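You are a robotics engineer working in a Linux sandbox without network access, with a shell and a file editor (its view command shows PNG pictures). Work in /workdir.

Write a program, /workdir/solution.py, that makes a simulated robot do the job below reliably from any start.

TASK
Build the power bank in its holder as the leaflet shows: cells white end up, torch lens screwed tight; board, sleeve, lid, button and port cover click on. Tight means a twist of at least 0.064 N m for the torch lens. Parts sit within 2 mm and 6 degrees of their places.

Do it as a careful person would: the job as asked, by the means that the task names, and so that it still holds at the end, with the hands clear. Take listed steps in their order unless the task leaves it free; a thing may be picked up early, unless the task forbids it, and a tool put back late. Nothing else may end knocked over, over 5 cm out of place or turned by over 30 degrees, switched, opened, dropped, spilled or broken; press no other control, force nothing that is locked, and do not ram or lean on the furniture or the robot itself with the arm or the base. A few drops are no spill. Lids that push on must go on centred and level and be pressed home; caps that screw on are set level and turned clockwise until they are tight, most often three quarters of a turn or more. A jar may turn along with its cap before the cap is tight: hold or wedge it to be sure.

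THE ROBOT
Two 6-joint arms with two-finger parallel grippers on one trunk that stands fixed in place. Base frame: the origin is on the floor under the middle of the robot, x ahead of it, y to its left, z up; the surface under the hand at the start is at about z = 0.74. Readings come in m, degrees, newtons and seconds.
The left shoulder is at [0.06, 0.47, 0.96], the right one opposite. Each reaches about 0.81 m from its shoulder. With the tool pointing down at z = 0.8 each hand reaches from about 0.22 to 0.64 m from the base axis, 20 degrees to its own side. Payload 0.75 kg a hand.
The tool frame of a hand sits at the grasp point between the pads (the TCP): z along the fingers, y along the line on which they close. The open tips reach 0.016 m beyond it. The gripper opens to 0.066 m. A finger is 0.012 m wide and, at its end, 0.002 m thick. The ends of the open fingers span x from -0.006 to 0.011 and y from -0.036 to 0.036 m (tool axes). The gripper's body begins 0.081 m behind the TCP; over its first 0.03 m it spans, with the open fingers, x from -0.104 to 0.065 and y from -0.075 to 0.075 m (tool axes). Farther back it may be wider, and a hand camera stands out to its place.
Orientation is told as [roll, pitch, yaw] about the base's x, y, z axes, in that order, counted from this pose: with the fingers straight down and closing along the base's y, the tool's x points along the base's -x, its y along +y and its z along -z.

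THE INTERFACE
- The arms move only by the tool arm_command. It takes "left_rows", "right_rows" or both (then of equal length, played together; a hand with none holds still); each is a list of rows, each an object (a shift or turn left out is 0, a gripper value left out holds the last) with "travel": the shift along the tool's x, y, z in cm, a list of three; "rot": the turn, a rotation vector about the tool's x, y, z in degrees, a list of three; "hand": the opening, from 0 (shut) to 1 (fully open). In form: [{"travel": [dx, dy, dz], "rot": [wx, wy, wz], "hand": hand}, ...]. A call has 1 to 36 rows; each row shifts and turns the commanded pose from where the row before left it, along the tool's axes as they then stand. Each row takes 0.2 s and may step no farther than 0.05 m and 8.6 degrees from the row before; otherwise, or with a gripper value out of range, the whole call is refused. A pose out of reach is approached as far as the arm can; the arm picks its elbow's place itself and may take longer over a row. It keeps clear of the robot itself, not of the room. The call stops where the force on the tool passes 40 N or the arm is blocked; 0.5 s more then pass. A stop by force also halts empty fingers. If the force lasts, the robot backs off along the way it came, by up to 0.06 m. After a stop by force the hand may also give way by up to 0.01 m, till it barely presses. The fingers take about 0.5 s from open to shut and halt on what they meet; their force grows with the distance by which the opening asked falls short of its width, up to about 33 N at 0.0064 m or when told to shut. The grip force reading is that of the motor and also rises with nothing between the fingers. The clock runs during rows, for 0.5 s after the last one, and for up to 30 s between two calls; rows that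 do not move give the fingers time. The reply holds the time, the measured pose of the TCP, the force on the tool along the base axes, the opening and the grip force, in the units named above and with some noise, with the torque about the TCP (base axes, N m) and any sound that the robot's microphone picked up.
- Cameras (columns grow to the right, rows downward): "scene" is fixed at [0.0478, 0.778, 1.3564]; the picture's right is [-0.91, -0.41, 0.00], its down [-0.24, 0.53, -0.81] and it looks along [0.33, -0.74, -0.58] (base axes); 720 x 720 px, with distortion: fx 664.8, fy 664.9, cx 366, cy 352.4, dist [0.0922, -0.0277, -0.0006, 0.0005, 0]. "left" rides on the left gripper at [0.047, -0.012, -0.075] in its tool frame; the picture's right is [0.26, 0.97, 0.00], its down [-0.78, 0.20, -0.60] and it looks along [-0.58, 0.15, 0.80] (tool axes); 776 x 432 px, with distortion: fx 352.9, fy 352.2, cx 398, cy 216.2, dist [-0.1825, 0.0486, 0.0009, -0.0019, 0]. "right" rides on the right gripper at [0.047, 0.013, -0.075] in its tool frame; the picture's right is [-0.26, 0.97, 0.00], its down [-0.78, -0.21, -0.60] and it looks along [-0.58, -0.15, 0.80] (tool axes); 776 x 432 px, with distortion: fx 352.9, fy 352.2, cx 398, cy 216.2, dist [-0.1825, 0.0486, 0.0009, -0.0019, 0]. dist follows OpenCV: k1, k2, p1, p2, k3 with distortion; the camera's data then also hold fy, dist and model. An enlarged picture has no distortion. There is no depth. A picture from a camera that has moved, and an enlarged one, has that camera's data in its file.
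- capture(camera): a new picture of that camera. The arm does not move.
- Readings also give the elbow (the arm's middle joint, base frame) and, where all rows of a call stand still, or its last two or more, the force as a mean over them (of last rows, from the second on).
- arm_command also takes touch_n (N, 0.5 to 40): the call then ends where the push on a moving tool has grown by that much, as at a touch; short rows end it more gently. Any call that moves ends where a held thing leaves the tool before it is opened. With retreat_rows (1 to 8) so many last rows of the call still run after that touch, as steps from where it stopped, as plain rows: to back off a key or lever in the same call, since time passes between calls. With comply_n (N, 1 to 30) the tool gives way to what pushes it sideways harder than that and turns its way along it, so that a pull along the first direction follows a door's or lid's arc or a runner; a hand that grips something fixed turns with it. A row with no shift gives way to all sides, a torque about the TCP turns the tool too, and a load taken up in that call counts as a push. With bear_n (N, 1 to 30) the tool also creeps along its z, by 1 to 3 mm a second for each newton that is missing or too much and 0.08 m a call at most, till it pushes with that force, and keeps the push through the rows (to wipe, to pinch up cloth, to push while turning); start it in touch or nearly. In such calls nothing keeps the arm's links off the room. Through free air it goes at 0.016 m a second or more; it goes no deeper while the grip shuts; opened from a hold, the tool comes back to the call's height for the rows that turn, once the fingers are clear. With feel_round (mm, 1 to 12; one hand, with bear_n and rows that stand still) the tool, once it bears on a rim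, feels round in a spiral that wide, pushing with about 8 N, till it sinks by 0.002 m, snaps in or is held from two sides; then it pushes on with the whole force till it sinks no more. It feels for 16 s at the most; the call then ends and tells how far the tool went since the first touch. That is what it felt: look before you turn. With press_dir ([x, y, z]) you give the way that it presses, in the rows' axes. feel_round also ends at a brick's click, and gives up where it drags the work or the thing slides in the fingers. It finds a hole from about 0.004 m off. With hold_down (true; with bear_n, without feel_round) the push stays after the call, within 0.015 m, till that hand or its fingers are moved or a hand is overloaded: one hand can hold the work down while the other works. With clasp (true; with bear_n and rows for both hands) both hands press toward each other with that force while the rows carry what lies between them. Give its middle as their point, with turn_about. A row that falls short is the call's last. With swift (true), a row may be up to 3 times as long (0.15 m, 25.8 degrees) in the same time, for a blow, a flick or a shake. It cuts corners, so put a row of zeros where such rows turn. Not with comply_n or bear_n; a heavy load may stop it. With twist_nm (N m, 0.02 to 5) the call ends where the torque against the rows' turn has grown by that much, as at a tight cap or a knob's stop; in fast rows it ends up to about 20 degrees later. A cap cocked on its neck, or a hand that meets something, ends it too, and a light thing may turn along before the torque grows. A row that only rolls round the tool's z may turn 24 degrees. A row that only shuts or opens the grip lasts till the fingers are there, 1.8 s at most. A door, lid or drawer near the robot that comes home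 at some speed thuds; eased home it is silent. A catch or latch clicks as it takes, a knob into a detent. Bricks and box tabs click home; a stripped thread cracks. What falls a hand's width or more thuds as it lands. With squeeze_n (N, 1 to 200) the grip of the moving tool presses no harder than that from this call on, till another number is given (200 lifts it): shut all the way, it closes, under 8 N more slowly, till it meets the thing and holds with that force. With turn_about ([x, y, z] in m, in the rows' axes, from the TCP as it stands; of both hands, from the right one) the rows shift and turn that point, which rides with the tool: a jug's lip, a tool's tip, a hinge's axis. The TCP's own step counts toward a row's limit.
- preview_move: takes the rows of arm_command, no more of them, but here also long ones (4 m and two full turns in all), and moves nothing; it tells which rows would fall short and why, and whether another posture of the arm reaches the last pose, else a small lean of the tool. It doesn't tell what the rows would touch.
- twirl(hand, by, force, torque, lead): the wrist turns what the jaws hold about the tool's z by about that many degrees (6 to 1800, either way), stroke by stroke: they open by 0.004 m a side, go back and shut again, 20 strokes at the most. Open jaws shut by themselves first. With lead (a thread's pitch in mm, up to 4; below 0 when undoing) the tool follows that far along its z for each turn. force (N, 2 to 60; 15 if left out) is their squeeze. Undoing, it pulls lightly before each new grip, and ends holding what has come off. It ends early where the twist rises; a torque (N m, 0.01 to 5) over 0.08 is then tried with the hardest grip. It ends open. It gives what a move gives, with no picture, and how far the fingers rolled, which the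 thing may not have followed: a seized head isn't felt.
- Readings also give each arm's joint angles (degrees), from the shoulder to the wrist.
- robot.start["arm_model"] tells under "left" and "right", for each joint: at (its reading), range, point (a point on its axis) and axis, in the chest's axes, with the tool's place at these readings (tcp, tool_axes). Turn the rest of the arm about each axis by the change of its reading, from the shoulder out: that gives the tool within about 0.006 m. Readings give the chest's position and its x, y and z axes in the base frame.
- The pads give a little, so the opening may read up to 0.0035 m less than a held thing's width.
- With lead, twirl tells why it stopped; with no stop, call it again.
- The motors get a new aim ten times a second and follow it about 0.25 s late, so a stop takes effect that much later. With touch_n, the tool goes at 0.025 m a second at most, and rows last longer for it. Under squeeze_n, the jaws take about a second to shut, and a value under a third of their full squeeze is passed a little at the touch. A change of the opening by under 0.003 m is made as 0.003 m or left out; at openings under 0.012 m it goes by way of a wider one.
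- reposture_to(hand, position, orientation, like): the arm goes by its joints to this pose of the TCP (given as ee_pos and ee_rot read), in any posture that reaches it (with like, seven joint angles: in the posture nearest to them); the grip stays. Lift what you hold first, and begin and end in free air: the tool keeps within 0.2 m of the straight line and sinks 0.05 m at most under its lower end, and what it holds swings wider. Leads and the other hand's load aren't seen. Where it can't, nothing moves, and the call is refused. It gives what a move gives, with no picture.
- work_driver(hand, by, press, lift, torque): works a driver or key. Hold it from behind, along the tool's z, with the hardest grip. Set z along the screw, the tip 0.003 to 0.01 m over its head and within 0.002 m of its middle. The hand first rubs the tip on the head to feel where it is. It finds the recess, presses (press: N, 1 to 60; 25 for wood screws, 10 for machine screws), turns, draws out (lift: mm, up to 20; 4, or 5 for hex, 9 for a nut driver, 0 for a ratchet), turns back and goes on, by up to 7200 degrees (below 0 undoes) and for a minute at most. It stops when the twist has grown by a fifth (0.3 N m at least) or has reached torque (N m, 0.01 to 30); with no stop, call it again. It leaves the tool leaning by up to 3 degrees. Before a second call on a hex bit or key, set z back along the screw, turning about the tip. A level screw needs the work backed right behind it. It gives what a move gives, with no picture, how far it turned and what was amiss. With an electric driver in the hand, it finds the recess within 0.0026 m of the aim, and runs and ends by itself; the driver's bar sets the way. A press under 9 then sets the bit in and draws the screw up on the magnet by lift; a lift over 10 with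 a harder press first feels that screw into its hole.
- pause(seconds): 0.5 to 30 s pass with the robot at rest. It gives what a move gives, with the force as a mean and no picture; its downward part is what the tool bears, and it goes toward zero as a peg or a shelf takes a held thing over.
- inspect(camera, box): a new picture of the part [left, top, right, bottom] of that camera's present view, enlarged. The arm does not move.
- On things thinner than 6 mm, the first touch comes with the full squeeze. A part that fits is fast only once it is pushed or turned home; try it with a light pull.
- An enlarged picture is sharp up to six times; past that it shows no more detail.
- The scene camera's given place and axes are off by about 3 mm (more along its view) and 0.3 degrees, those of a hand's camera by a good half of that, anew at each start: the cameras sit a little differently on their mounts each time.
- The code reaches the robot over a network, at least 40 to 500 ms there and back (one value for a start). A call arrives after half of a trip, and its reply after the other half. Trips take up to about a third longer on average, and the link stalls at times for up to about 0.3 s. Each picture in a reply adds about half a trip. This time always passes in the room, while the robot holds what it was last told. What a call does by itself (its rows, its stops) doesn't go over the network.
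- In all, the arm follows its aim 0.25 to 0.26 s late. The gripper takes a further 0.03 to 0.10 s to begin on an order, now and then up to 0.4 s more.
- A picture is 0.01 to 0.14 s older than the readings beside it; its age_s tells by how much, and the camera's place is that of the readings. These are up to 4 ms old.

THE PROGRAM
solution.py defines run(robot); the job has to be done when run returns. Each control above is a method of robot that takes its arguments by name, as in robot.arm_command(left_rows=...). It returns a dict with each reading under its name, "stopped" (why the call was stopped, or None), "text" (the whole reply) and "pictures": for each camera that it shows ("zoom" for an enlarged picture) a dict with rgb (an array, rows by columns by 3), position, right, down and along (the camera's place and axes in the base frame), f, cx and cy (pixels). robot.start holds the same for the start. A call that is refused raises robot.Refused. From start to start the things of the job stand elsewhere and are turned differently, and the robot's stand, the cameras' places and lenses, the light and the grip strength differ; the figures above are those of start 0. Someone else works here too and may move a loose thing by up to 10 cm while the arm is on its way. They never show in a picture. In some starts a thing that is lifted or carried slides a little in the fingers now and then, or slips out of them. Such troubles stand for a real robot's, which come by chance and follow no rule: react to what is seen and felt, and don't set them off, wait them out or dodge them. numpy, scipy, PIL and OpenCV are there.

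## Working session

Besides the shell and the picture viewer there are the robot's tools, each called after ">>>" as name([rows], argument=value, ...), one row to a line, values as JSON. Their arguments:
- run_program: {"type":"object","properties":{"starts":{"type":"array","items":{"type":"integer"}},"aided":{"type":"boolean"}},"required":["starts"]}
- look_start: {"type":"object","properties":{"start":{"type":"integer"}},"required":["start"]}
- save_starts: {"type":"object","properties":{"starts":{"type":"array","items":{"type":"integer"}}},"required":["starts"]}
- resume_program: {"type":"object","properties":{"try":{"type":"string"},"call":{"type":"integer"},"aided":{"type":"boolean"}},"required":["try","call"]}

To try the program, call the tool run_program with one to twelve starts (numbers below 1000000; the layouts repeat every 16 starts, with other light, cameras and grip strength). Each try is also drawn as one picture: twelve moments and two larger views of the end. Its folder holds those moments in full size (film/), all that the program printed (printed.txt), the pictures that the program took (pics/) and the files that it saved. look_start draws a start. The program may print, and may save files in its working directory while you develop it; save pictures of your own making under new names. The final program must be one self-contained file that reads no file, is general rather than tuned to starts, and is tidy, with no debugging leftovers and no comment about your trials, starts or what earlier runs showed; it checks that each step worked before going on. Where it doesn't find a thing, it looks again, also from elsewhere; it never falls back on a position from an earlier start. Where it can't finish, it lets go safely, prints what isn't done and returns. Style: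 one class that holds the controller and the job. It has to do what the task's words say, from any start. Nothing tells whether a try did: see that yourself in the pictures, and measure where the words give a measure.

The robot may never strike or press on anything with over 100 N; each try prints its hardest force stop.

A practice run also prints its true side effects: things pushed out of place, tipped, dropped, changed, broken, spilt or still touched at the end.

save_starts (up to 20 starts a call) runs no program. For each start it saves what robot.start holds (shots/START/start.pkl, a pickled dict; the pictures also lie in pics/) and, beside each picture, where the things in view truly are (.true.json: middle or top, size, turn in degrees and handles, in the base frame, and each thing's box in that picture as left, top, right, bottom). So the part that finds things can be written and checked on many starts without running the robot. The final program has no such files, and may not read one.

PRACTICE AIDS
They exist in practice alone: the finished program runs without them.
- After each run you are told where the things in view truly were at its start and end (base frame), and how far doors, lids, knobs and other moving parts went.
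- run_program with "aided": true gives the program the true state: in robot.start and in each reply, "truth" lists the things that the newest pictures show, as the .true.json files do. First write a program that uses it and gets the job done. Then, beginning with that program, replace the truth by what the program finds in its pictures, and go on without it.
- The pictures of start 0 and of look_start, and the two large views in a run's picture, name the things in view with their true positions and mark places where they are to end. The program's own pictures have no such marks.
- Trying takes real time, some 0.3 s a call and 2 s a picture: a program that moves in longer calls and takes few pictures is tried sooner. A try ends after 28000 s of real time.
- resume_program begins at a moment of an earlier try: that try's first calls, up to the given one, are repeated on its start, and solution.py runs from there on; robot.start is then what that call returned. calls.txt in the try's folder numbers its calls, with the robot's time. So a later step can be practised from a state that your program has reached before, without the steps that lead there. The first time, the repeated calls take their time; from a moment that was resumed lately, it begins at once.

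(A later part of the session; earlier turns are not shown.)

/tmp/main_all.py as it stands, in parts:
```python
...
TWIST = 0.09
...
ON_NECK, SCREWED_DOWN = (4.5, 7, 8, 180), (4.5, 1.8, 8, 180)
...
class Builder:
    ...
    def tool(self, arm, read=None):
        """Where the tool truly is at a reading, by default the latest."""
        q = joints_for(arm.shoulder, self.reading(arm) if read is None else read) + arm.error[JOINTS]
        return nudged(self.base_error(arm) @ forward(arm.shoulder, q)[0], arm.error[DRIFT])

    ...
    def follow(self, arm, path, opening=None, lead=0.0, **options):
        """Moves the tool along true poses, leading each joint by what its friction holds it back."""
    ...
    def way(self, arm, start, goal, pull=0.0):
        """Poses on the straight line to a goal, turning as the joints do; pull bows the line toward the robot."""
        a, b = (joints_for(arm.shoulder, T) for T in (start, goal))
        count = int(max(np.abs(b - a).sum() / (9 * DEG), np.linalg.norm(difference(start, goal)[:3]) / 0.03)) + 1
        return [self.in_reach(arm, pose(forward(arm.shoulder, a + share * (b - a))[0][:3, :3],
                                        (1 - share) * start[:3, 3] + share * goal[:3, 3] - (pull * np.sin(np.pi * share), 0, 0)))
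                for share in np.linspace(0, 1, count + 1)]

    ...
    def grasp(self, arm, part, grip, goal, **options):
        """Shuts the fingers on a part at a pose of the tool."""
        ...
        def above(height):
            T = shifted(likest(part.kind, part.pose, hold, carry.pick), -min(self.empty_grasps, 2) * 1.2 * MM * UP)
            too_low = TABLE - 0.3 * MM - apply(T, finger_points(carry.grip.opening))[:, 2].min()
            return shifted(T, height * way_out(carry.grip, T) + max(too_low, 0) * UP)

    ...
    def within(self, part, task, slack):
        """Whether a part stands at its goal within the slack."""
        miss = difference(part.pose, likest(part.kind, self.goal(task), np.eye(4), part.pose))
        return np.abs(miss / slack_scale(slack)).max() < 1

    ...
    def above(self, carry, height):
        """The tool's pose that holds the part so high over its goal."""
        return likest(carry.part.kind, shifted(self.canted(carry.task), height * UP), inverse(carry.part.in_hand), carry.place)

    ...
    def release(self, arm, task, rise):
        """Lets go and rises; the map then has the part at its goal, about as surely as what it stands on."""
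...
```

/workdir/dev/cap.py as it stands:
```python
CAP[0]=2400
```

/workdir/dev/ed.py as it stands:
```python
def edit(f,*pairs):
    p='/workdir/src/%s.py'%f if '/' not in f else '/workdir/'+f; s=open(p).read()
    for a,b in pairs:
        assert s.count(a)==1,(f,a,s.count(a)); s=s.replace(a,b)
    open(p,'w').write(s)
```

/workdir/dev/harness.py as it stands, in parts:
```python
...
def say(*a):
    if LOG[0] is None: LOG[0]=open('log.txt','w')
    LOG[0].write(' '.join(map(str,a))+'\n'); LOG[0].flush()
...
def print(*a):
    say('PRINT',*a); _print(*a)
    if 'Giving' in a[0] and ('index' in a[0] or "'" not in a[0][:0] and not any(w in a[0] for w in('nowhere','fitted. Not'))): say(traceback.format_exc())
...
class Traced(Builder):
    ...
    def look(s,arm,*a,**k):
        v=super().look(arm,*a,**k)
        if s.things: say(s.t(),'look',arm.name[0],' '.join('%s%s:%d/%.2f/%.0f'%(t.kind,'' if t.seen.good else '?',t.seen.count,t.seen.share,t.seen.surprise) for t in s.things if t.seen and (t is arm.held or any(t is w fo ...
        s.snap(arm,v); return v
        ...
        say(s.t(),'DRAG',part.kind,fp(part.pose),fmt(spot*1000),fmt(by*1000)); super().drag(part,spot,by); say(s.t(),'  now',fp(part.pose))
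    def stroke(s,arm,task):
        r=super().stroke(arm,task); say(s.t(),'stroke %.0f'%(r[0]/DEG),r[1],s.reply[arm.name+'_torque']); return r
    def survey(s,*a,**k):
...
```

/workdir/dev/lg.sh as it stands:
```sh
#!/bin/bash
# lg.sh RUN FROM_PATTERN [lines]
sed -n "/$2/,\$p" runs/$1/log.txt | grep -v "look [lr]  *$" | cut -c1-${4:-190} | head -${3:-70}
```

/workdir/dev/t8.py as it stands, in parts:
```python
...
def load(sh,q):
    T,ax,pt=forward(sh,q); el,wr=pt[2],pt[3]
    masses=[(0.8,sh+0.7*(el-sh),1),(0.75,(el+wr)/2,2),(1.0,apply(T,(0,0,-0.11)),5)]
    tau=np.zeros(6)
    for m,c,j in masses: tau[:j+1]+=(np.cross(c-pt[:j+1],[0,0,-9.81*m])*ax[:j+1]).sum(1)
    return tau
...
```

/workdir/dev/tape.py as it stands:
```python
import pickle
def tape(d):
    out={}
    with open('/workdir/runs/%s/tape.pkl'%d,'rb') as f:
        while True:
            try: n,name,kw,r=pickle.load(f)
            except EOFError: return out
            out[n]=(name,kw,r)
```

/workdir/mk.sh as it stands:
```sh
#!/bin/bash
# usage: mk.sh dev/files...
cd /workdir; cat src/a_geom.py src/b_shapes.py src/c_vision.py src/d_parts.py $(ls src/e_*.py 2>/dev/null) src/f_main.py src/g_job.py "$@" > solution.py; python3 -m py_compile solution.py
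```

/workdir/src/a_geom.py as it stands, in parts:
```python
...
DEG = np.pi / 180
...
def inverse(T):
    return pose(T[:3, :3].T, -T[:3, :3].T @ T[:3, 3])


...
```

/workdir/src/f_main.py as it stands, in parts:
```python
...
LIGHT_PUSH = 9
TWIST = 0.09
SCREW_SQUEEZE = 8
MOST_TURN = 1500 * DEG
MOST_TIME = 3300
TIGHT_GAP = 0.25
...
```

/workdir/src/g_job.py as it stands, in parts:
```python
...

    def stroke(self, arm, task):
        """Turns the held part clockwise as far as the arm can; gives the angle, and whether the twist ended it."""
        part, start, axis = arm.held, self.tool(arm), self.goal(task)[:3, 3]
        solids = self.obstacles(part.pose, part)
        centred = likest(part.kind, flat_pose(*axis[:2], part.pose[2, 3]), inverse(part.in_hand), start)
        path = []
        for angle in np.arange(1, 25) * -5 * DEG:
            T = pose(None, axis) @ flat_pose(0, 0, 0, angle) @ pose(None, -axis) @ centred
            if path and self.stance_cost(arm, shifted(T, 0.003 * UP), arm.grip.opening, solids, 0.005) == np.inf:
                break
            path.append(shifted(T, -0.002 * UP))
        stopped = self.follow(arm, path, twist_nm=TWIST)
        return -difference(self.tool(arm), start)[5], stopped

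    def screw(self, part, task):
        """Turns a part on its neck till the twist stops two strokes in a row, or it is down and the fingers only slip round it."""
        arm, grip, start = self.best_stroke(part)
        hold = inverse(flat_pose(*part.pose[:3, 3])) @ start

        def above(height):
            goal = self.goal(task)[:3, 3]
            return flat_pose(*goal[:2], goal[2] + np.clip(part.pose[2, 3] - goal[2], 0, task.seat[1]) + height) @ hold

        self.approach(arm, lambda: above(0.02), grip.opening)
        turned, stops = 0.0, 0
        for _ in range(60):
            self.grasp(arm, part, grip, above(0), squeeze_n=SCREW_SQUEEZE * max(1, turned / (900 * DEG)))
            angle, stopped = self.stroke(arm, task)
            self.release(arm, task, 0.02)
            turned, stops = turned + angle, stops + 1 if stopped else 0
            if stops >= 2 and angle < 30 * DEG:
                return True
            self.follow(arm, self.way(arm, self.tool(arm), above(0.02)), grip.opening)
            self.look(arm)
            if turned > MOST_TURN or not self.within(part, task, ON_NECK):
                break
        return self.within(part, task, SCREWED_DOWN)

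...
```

```bash
cd /workdir; python3 - <<'E'
import sys; sys.path.insert(0,'/workdir/dev')
from tape import tape
for run in ('040_start158','040_start159','040_start148','040_start152'):
  t=tape(run); print(run); out=[]
  for n in sorted(t):
    name,kw,r=t[n]
    if name=='capture' and n>140:
        tr=r.get('truth')
        if not out: print(type(tr), [x['name'] for x in tr] if isinstance(tr,list) else tr.keys()); out.append('')
        out+=['%d:%s,%s'%(n,x['yaw'],x['centre'][2]) for x in tr if 'lens' in x['name']]
  print(' '.join(out))
E
grep -E "XP|stroke|SCREWED|heard|PRINT|left the tool|attach lens|PLAN" runs/040_start152/log.txt | cut -c1-150 | tail -50
```

```text
040_start158
<class 'list'> ['blue contact plate', 'deep cell frame', 'round cell', 'round cell', 'round cell', 'round cell', 'round cell', 'round cell', 'round cell', 'round cell', 'round cell', 'round cell', 'shallow cell frame', 'red contact plate', 'charger board', 'power bank sleeve']

040_start159
<class 'list'> ['blue contact plate', 'deep cell frame', 'round cell', 'round cell', 'round cell', 'round cell', 'round cell', 'round cell', 'round cell', 'round cell', 'round cell', 'round cell', 'shallow cell frame', 'red contact plate', 'charger board', 'power bank sleeve']

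040_start148
<class 'list'> ['blue contact plate', 'deep cell frame', 'round cell', 'round cell', 'round cell', 'round cell', 'round cell', 'round cell', 'round cell', 'round cell', 'round cell', 'round cell', 'shallow cell frame', 'red contact plate', 'charger board', 'power bank sleeve']

040_start152
<class 'list'> ['blue contact plate', 'deep cell frame', 'round cell', 'round cell', 'round cell', 'round cell', 'round cell', 'round cell', 'round cell', 'round cell', 'round cell', 'round cell', 'shallow cell frame', 'red contact plate', 'charger board', 'power bank sleeve']

   ! 113 ['heard: snap']
117 232s PLAN lid [442.3 -424.3 738.5 -0.5 -0.2 -81.8] right direct cost 1.2 lean 16 at [0.0 -0.0 12.2] cpu 0.5
120 237s PLAN lid [442.3 -424.3 738.5 -0.5 -0.2 -81.8] right direct cost 1.2 lean 16 at [0.0 -0.0 12.2] cpu 0.4
   ! 140 ['heard: snap']
144 278s PLAN lens [355.1 162.4 738.8 -0.1 -0.0 0.5] left direct cost 2.4 lean 24 at [0.0 -0.0 8.4] cpu 0.6
151 304s PLAN lens [355.0 162.1 738.9 0.2 0.3 2.6] left direct cost 2.4 lean 24 at [0.0 -0.0 8.4] cpu 0.5
160 322s attach lens width 25.7 31.1
184 379s attach lens width 27.0 8.4
185 385s stroke 120 False [0.14, -0.02, 0.05]
193 404s attach lens width 27.0 6.9
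194 410s stroke 120 False [0.08, -0.05, 0.08]
200 425s attach lens width 27.0 5.8
201 433s stroke 120 False [0.14, -0.04, 0.09]
207 448s attach lens width 27.0 8.7
208 456s stroke 120 False [0.07, -0.02, 0.05]
215 472s attach lens width 27.0 6.4
216 479s stroke 120 False [0.04, 0.0, 0.1]
223 496s attach lens width 27.0 6.1
224 502s stroke 120 False [0.08, -0.05, 0.1]
234 525s attach lens width 26.3 8.8
235 533s stroke 120 False [0.04, -0.04, 0.13]
245 556s attach lens width 27.0 8.7
246 564s stroke 120 False [0.09, -0.04, 0.12]
252 580s attach lens width 27.0 6.1
254 583s stroke 18 True [0.04, -0.03, -0.01]
261 595s attach lens width 27.0 5.7
263 598s stroke 18 True [-0.02, 0.03, -0.02]
SCREWED True
XP 0 lean -32 15:0.038/0.0 30:0.054/0.1 45:-0.009/0.0 60:0.004/0.0
277 626s attach lens width 27.0 8.5
PRINT Trying again: the lens slipped in the fingers.
   ! 282 ['stopped in row 4 (right hand): the held thing left the tool; the commanded pose is now the measured one']
300 683s attach lens width 27.0 8.1
   ! 301 ['stopped in row 14 (right hand): the held thing left the tool; the commanded pose is now the measured one']
PRINT Trying again: the lens slipped in the fingers.
320 740s attach lens width 27.0 8.1
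322 742s stroke 4 True [0.06, -0.13, -0.11]
333 763s attach lens width 27.0 6.3
335 766s stroke 21 True [0.0, 0.17, 0.03]
SCREWED True
XP 0 lean -32 15:0.051/0.1 30:0.076/0.1 45:0.047/0.0 60:0.030/0.0
355 806s attach lens width 27.0 7.9
XP 8 lean -32 15:0.084/5.1 30:0.132/7.0 45:0.038/5.5 60:0.065/7.4
365 826s attach lens width 27.0 5.9
XP 8 lean -32 15:0.116/7.3 29:0.097/9.5 45:0.074/7.6 60:0.059/9.6
376 849s attach lens width 27.0 8.8
XP 11 lean -32 15:0.123/8.9 29:0.201/10.6 45:0.091/9.8 60:0.092/11.6
387 872s attach lens width 27.0 9.1
PRINT Trying again: the lens slipped in the fingers.
   ! 392 ['stopped in row 4 (right hand): the held thing left the tool; the commanded pose is now the measured one']
```

```bash
cd /workdir; cat > dev/l4.py <<'E'
import sys,glob,re; sys.path.insert(0,'/workdir/dev')
from core import *
for d in sorted(glob.glob('/workdir/runs/03[89]_start*')):
    L=open(d+'/log.txt').read()
    st=[(int(a),float(b),c) for a,b,c in re.findall(r'(\d+) \d+s stroke (-?\d+) (\w+)',L)]
    if not st: continue
    rows=[]
    with open(d+'/views.pkl','rb') as f:
        while True:
            try: n,name,P,w,m,th=pickle.load(f)
            except EOFError: break
            k={a:(b,c,e) for a,b,c,e in th}
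            if st[0][0]-8<n<st[-1][0]+3 and 'lens' in k and not k['lens'][2]:
                D=inverse(k['lid'][0])@k['lens'][0]
                rows.append('%d:%.1f%s'%(sum(b for a,b,c in st if a<n),D[2,3]*1000-16,'' if k['lens'][1] else '?'))
    print(d[-3:],' '.join(rows))
E
python3 dev/l4.py
```

```text
136 0:2.9 120:2.1 240:1.6 360:1.2 480:0.8 600:0.2 720:-0.3 734:-0.1
137 0:3.6 0:3.5 120:3.1 240:2.6 360:2.0 480:1.9 600:1.3 720:1.0 738:1.0 857:0.7 877:0.9
138 0:2.9 0:2.9 120:2.1 240:1.7 360:1.3 480:0.8 600:0.6 720:-0.0 840:0.1 854:-0.3
140 0:2.7 0:2.4 120:2.4 240:2.1 360:1.5 480:1.2 600:0.9 719:0.4
141 0:3.2 0:3.2 120:2.7 240:2.5 360:2.1 480:1.6 600:1.0 720:0.8 735:0.7
142 0:2.8 0:2.6 120:2.4 240:2.1 360:1.8 480:1.4 600:1.0 719:0.5 732:0.3
143 0:3.2 0:3.0 120:2.2 240:2.0 360:1.4 480:1.0 600:0.6 719:0.1 722:-0.0
144 0:2.4 119:2.2 239:1.8 359:1.5 479:1.1 598:0.6 717:0.1 726:0.2
145 0:3.2 120:2.6 240:2.4 360:1.8 480:1.3 600:1.0 719:0.6 839:0.6 959:0.5 1079:0.7 1198:0.5 1199:0.7
146 0:2.9 0:3.9 120:2.6 240:2.1 360:1.4 480:1.2 600:0.7 717:0.2
147 0:3.2 0:3.6 120:2.4 240:1.9 360:1.5 480:1.1 600:0.5 719:0.5
148 0:3.0 0:2.9 120:2.8 240:2.3 360:1.8 480:1.4 600:1.1 720:0.0? 731:0.4
149 0:3.2 0:3.2 120:2.6 240:2.2 360:1.9 479:1.3 599:0.9 718:0.2 838:0.3 845:0.5
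150 0:3.0 0:3.9 119:2.6 239:2.3 359:1.8 479:1.4 599:0.9 718:0.5 837:0.3 956:0.3 980:0.5 1099:0.5 1218:0.4 1237:0.4
151 0:3.2 45:2.9 90:2.8 135:2.6 180:2.4 225:2.0 270:2.0 315:1.9 360:1.6 405:1.4 450:1.3 495:1.2 540:1.1 585:0.8 630:0.6 675:0.5 720:0.5 761:0.2
152 0:3.0 120:2.5 240:1.9 360:1.6 480:0.9 600:0.5 720:0.1 735:0.0 855:0.1 857:0.3
153 0:3.0 0:3.5 120:2.6 240:2.1 360:1.6 480:1.3 600:0.9 717:0.5
154 0:3.0 120:2.2 240:2.0 360:1.5 480:1.0 600:0.6 720:0.3 732:-0.0
155 0:3.2 0:3.1 120:2.6 240:2.0 360:1.6 480:1.2 600:0.8 720:0.4 744:0.6 864:0.2 884:0.4
156 0:3.1 0:3.7 120:2.6 240:2.2 360:1.5 480:1.3 599:0.8 716:0.6 793:0.4
157 0:3.2 0:4.1 120:2.8 240:2.3 360:1.9 480:1.5 600:0.9 710:0.7
158 0:3.2 0:3.3 120:3.4 240:2.8 360:2.2 480:1.7 600:1.4 720:0.9 738:0.9
159 0:2.8 120:2.0 240:1.8 360:1.2 480:0.9 600:0.3 719:-0.1 721:-0.1 840:0.0 869:-0.1 900:-0.0 1019:0.1 1138:0.0 1166:-0.1
```

```bash
cd /workdir; python3 - <<'E'
import sys; sys.path.insert(0,'/workdir/dev')
from ed import edit
edit('f_main',
('''TWIST = 0.09
SCREW_SQUEEZE = 8
MOST_TURN = 1500 * DEG
''','''RUNNING_DOWN, TIGHTENING = Record(squeeze=8, twist=0.09), Record(squeeze=24, twist=0.12)
THREAD, MOST_TURN = 660 * DEG, 1500 * DEG
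'''))
edit('g_job',
('''    def stroke(self, arm, task):''','''    def stroke(self, arm, task, twist):'''),
('twist_nm=TWIST','twist_nm=twist'),
('''        """Turns a part on its neck till the twist stops two strokes in a row, or it is down and the fingers only slip round it."""''',
 '''        """Runs a part down its neck with a light grip, then turns it with a firm one till the twist stops two strokes in a row."""'''),
('''        turned, stops = 0.0, 0
        for _ in range(60):
            self.grasp(arm, part, grip, above(0), squeeze_n=SCREW_SQUEEZE * max(1, turned / (900 * DEG)))
            angle, stopped = self.stroke(arm, task)
            self.release(arm, task, 0.02)
            turned, stops = turned + angle, stops + 1 if stopped else 0
            if stops >= 2 and angle < 30 * DEG:
                return True
            self.follow(arm, self.way(arm, self.tool(arm), above(0.02)), grip.opening)
            self.look(arm)
            if turned > MOST_TURN or not self.within(part, task, ON_NECK):
                break
''','''        turned, stops, stage = 0.0, 0, RUNNING_DOWN
        for _ in range(60):
            self.grasp(arm, part, grip, above(0), squeeze_n=stage.squeeze)
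            angle, stopped = self.stroke(arm, task, stage.twist)
            self.release(arm, task, 0.02)
            self.follow(arm, self.way(arm, self.tool(arm), above(0.02)), grip.opening)
            self.look(arm)
            turned, stops = turned + angle, stops + 1 if stopped and stage is TIGHTENING else 0
            if (stops >= 2 and angle < 30 * DEG) or turned > MOST_TURN or not self.within(part, task, ON_NECK):
                break
            if stopped or turned > THREAD:
                stage = TIGHTENING
'''))
edit('dev/harness.py',('''    def stroke(s,arm,task):
        r=super().stroke(arm,task); say(s.t(),'stroke %.0f'%(r[0]/DEG),r[1],s.reply[arm.name+'_torque']); return r''',
'''    def stroke(s,arm,task,twist):
        r=super().stroke(arm,task,twist); say(s.t(),'stroke %.0f'%(r[0]/DEG),r[1],s.reply[arm.name+'_torque'],twist); return r'''))
E
sed -n 1,30p src/a_geom.py; dev/lg.sh 039_start157 "attach cover" 60 130; dev/lg.sh 039_start158 "attach button" 75 130
```

```text
"""Builds the power bank in its holder, steering both arms by what their cameras see."""
import re
from contextlib import suppress
from functools import cache
from types import SimpleNamespace as Record

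import cv2
import numpy as np
from scipy.ndimage import map_coordinates, uniform_filter
from scipy.spatial.transform import Rotation

MM = 0.001
DEG = np.pi / 180
HANDS = ("left", "right")
DOWN = np.diag([-1.0, 1.0, -1.0])
UP = np.array([0.0, 0.0, 1.0])


def changed(record, **fields):
    return Record(**vars(record) | fields)


# ---------------------------------------------------------------- poses

def rotation(vector):
    return cv2.Rodrigues(np.asarray(vector, float))[0]


def rotation_vector(R):
    half = 0.5 * np.array([R[2, 1] - R[1, 2], R[0, 2] - R[2, 0], R[1, 0] - R[0, 1]])
130 235s attach cover width 26.6 33.4
132 237s look l board?:67/0.42/0 cover:57/0.98/4 tray?:7/0.43/0 hand[0.0 0.5 -0.6 0.2 0.4 0.6]
135 245s look l cover:57/0.81/0 tray:31/1.00/0 hand[0.0 0.5 -0.6 0.2 0.4 0.6]
137 248s look l cover:57/0.86/1 tray:33/1.00/0 hand[0.1 0.0 -1.4 1.2 0.5 0.7]
139 249s look l cover:57/0.86/1 tray:36/1.00/0 hand[0.1 0.0 -1.4 1.2 0.5 0.7]
    f 140 [-1.3 -1.8 0.7 -0.1 0.1 -0.1] F [-1.6 2.1 12.4]
    f 141 [0.0 0.1 -3.5 0.4 -0.3 -0.1] F [-0.3 -0.6 1.5]
143 254s look l cover:96/0.97/15 tray:47/1.00/0 
143 254s REL cover [-0.5 -1.1 0.5 6.7 -1.3 1.2] 
143 254s PLAN deep [292.2 140.8 739.4 -0.0 -0.0 22.2] left direct cost 0.5 lean 8 at [0.0 -0.0 18.0] cpu 1.8
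146 264s look l deep:252/1.00/0 tray:256/0.89/1 
148 266s look l deep:90/1.00/0 tray:194/0.86/2 
148 266s PLAN deep [292.2 140.8 739.4 -0.0 -0.0 22.2] left direct cost 0.5 lean 8 at [0.0 -0.0 18.0] cpu 1.9
151 276s look l deep:309/1.00/2 tray:109/1.00/2 
153 278s look l deep:304/1.00/3 tray:108/1.00/2 
155 280s look l deep:297/1.00/1 tray:94/0.99/1 
156 282s steer 1 [-0.4 -0.8 -0.7 0.1 0.1 0.1]
157 284s attach deep width 42.9 33.3
159 285s look l deep:287/0.93/3 tray:94/1.00/2 hand[0.6 -0.5 -0.1 -0.1 0.1 -0.1]
162 293s look l deep:280/0.94/5 tray?:0/0.00/0 hand[1.0 -0.8 5.1 1.3 0.4 -0.2]
164 295s look l deep:279/0.94/0 tray:31/1.00/3 hand[1.0 -0.9 5.1 1.3 0.4 -0.2]
166 296s look l deep:280/0.97/0 tray:32/1.00/0 hand[1.0 -0.9 5.1 1.3 0.4 -0.2]
    f 167 [-0.3 -0.5 3.1 -0.2 0.2 -0.1] F [-0.1 0.6 0.5]
    f 168 [0.1 -0.2 -0.7 -0.1 0.1 0.1] F [-2.0 1.8 7.1]
    f 169 [-0.2 -0.4 -2.5 -0.2 0.2 0.0] F [-0.5 0.6 1.2]
171 303s look l deep:308/0.97/0 tray:50/1.00/4 
171 303s REL deep [-0.1 -0.1 -0.1 -0.0 0.3 0.1] 
171 303s PLAN cell [415.3 279.8 743.4 -0.5 0.0 1.2] left direct cost 0.1 lean 8 at [0.0 0.0 59.0] cpu 0.9
174 309s look l deep:276/0.92/3 
174 309s PLAN cell [415.3 279.8 743.4 -0.5 0.0 1.2] left direct cost 0.1 lean 8 at [0.0 0.0 59.0] cpu 0.9
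177 316s look l deep?:9/1.00/0 cell:78/0.82/0 
179 318s look l deep:10/1.00/0 cell:78/0.87/1 
181 322s steer 2 [-2.2 1.3 -0.6 0.3 0.2 -0.2] [-1.3 0.2 -0.9 0.1 0.3 0.0]
182 323s attach cell width 16.7 33.0
184 324s look l deep?:0/0.00/0 cell:78/0.94/3 hand[-0.2 -0.9 -0.1 0.2 -0.7 -0.0]
   ! 186 ['stopped in row 6 (left hand): the held thing left the tool; the commanded pose is now the measured one']
PRINT Trying again: the cell slipped in the fingers.
187 329s ROUND cell [412.2 270.4 756.3 -0.3 1.3 2.6]
190 337s look l deep:129/1.00/0 
192 342s look l deep:60/0.93/0 
194 346s look l deep:90/0.92/0 
196 354s look l deep:364/0.91/3 
199 362s look l deep:366/0.86/1 
199 362s FOUND [414.0 279.7 743.8 -0.2 -0.4 2.6] cpu 2
199 362s PLAN cell [414.0 279.7 743.8 -0.2 -0.4 2.6] left direct cost 0.4 lean -8 at [0.0 0.0 59.0] cpu 0.7
202 370s look l deep?:0/0.00/0 cell:77/0.92/1 
204 372s look l deep?:0/0.00/0 cell:77/0.90/0 
206 376s steer 2 [-2.1 1.6 -2.4 0.2 0.3 0.1] [-0.8 0.8 -0.3 0.0 0.2 0.1]
207 377s attach cell width 16.9 33.5
209 378s look l deep?:0/0.00/0 cell:77/0.94/18 cell:81/0.98/3 hand[-0.4 -0.5 -0.2 0.3 -1.0 0.0]
212 385s look l deep:106/1.00/1 cell:80/1.00/0 hand[-0.4 -0.5 -0.2 0.3 -1.0 0.0]
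214 387s look l deep:140/0.98/1 cell:81/0.99/0 hand[-0.4 -0.5 -0.2 0.3 -1.0 0.0]
216 388s look l deep:156/0.98/4 cell:81/0.96/0 hand[-0.4 -0.5 -0.2 0.3 -1.0 0.0]
    f 217 [-0.8 -0.1 19.3 -0.3 0.2 106.0] F [-0.8 0.2 -0.5]
    f 218 [-0.4 -0.1 12.9 -0.3 0.2 106.1] F [0.2 -0.2 0.7]
    f 219 [-0.9 -0.5 12.2 -0.4 0.3 106.0] F [-1.1 0.3 -0.1]
221 394s look l deep:159/0.96/4 cell:69/0.96/1 
221 394s REL cell [-0.9 -0.8 0.1 -0.4 0.2 -0.0] 
221 394s PLAN cell [342.6 280.1 739.3 0.1 -0.1 -11.6] left direct cost 0.2 lean 8 at [0.0 0.0 59.0] cpu 0.7
224 400s look l deep?:0/0.00/0 cell:97/0.92/2 
737 1185s attach button width 11.5 32.7
739 1186s look l button:21/1.00/0 hand[-0.1 -0.2 0.0 0.0 0.0 0.0]
742 1192s look l lid:81/1.00/1 button:21/0.90/1 hand[-0.2 -0.2 0.0 0.0 0.0 0.0]
744 1194s look l lid:76/1.00/1 button:21/0.95/2 hand[0.3 -0.6 -1.6 -0.4 -0.3 -0.0]
    f 745 [-0.2 0.6 1.9 -0.0 0.2 74.9] F [0.4 -0.5 6.9]
    f 746 [-0.2 0.6 2.0 -0.0 0.2 75.2] F [0.8 0.9 6.0]
   push 9
    p 747 [-0.4 0.3 -0.1] F [-1.0 0.9 6.9]
    p 748 [-0.4 0.3 0.0] F [0.5 -0.9 3.5]
750 1201s look l lid:75/0.99/1 button:20/0.95/0 hand[0.3 -0.6 -1.6 -0.4 -0.3 -0.0]
    f 751 [0.4 0.3 2.0 -0.0 0.2 75.0] F [-1.3 2.7 4.8]
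   push 9
    p 752 [-0.0 0.2 -0.1] F [-1.0 1.1 9.9]
    p 753 [-0.1 0.1 0.0] F [0.7 -1.0 3.3]
755 1206s look l lid:76/0.99/4 button:19/0.95/0 hand[0.3 -0.6 -1.6 -0.4 -0.3 -0.0]
    f 756 [-0.2 -0.6 2.1 -0.0 0.1 75.5] F [-3.2 4.0 5.5]
   push 9
    p 757 [-0.1 0.2 -0.1] F [1.5 -2.3 10.8]
    p 758 [-0.1 0.1 0.1] F [1.4 0.0 4.0]
760 1212s look l lid:75/1.00/1 button:20/0.95/1 hand[0.6 -0.9 -2.5 -0.8 -0.5 -0.0]
    f 761 [-0.4 -0.4 3.0 0.1 0.1 75.1] F [-2.0 3.4 6.1]
   push 9
    p 762 [0.0 0.2 -0.2] F [1.1 -1.3 11.1]
    p 763 [-0.2 0.2 0.1] F [1.1 -0.6 2.8]
765 1217s look l lid:73/1.00/0 button:20/0.85/0 hand[0.6 -0.9 -2.5 -0.8 -0.5 -0.0]
    f 766 [-0.5 -0.5 2.8 0.0 0.2 75.1] F [-3.2 3.2 5.3]
   push 9
    p 767 [0.0 0.2 -0.2] F [1.9 -1.3 12.6]
    p 768 [0.0 0.0 0.0] F [-1.5 0.9 2.7]
770 1222s look l lid:75/0.99/1 button:20/0.90/0 hand[0.6 -0.9 -2.5 -0.8 -0.5 -0.0]
    f 771 [1.9 1.8 6.0 0.4 -0.2 75.0] F [-2.1 3.9 8.8]
    f 772 [-0.7 -0.7 2.9 0.0 0.2 75.1] F [0.0 0.6 6.3]
   push 9
    p 773 [0.0 0.1 -0.2] F [2.5 -3.4 13.7]
    p 774 [-0.2 0.1 -0.0] F [0.5 0.1 2.2]
776 1230s look l lid:74/1.00/1 button:20/0.95/0 hand[0.6 -0.9 -2.5 -0.8 -0.5 -0.0]
    f 777 [0.0 0.2 2.9 -0.0 -0.0 75.3] F [-4.3 2.9 8.1]
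   push 9
    p 778 [-0.3 0.3 -0.1] F [-1.9 3.0 10.3]
    p 779 [-0.2 0.1 0.0] F [2.1 -3.4 5.8]
781 1235s look l lid:74/1.00/1 button:20/0.95/0 hand[0.6 -0.9 -2.5 -0.8 -0.5 -0.0]
    f 782 [-0.6 -0.3 3.1 -0.0 0.1 75.0] F [-1.5 1.7 7.0]
    f 783 [-1.0 -0.7 3.1 -0.0 0.1 75.0] F [0.3 0.6 6.0]
   push 9
    p 784 [0.0 0.2 -0.3] F [0.9 -1.9 11.4]
    p 785 [0.0 0.1 -0.2] F [-0.3 -0.8 5.0]
787 1242s look l lid:72/1.00/0 button:20/0.90/0 hand[0.6 -0.9 -2.5 -0.8 -0.5 -0.0]
    f 788 [2.3 0.9 5.7 0.1 -0.1 75.0] F [-2.4 2.9 9.7]
790 1245s look l lid:74/1.00/0 button:20/0.90/0 hand[0.6 -0.9 -2.5 -0.8 -0.5 -0.0]
    f 791 [-0.4 0.1 3.1 -0.0 0.1 74.9] F [-0.9 1.8 7.2]
   push 9
    p 792 [-0.2 0.2 -0.2] F [1.4 -1.8 13.1]
    p 793 [-0.3 0.2 0.0] F [2.6 -2.9 4.8]
795 1250s look l lid:75/1.00/0 button:19/1.00/0 hand[0.6 -0.9 -2.5 -0.8 -0.5 -0.0]
    f 796 [-1.3 -1.2 3.0 0.1 0.0 75.0] F [-1.2 0.3 5.9]
   push 9
    p 797 [-0.1 0.2 -0.2] F [2.4 -2.7 12.0]
    p 798 [-0.1 0.1 -0.0] F [2.0 -0.7 5.0]
799 1255s look l lid:75/1.00/1 button:11/1.00/0 hand[0.6 -0.9 -2.5 -0.8 -0.5 -0.0]
    f 800 [-0.0 -2.3 3.3 0.2 0.0 74.8] F [0.7 -1.0 2.5]
802 1257s look l lid:92/0.83/1 button:31/1.00/2 
802 1257s REL button [-0.6 -0.6 2.8 0.3 0.3 0.0] 
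805 1261s look l lid:118/0.51/1 button:29/1.00/1 
808 1267s steer 2 [0.2 1.3 -0.1 0.2 0.2 -0.0] [-0.1 0.9 0.1 0.0 0.2 0.1]
   push 26
    p 810 [0.1 0.3 -0.2] F [1.9 -0.9 9.2]
   ! 811 ['heard: snap']
    p 811 [-0.3 0.8 -1.2] F [0.0 -1.4 12.8]
    p 812 [-0.3 0.8 -1.0] F [4.7 -3.6 4.2]
815 1274s look l lid:137/0.57/7 button:31/1.00/1 
815 1274s SEC button True [-0.5 -1.5 4.3 1.1 0.3 -0.0]
PRINT The power bank is built.
left err [-0.1 -0.0 -0.4 -0.3 0.5 -3.6] [0.1 2.5 -1.0 -0.1 0.1 -0.0] [0.0 -0.0 -0.1 0.0 -0.0 -0.0] [1.6 0.5 2.4 -0.2 -0.2 -0.2]
right err [-1.2 0.1 -0.2 3.3 1.3 -0.8] [0.1 -2.8 -0.5 0.4 0.1 -0.0] [0.0 -0.1 -0.8 -0.0 0.0 0.0] [1.9 2.3 -0.5 0.0 -0.0 -0.1]
817 1283s END cpu 144
```

```bash
cd /workdir; ./mk.sh dev/harness.py dev/cap.py; timeout 300 python3 dev/dry.py 8 | tail -1; grep "stroke\|Error\|PRINT\|SEC lens" /tmp/dry/log.txt | head -20; cp -r src old/src_0515
```

```text
487 605s stroke 60 False [0.01, -0.03, -0.01] 0.09
494 619s stroke 60 False [0.01, -0.03, -0.01] 0.09
501 633s stroke 60 False [0.01, -0.03, -0.01] 0.09
508 647s stroke 60 False [0.01, -0.03, -0.01] 0.09
516 659s stroke 5 True [0.01, -0.03, -0.01] 0.09
524 666s stroke 5 True [0.01, -0.03, -0.01] 0.12
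532 673s stroke 5 True [0.01, -0.03, -0.01] 0.12
536 677s SEC lens True [0.0 0.0 0.0 0.0 0.0 0.0]
PRINT The power bank is built.
PRINT /1.00/0 button:50/1.00/0 
PRINT The power bank is built.
```

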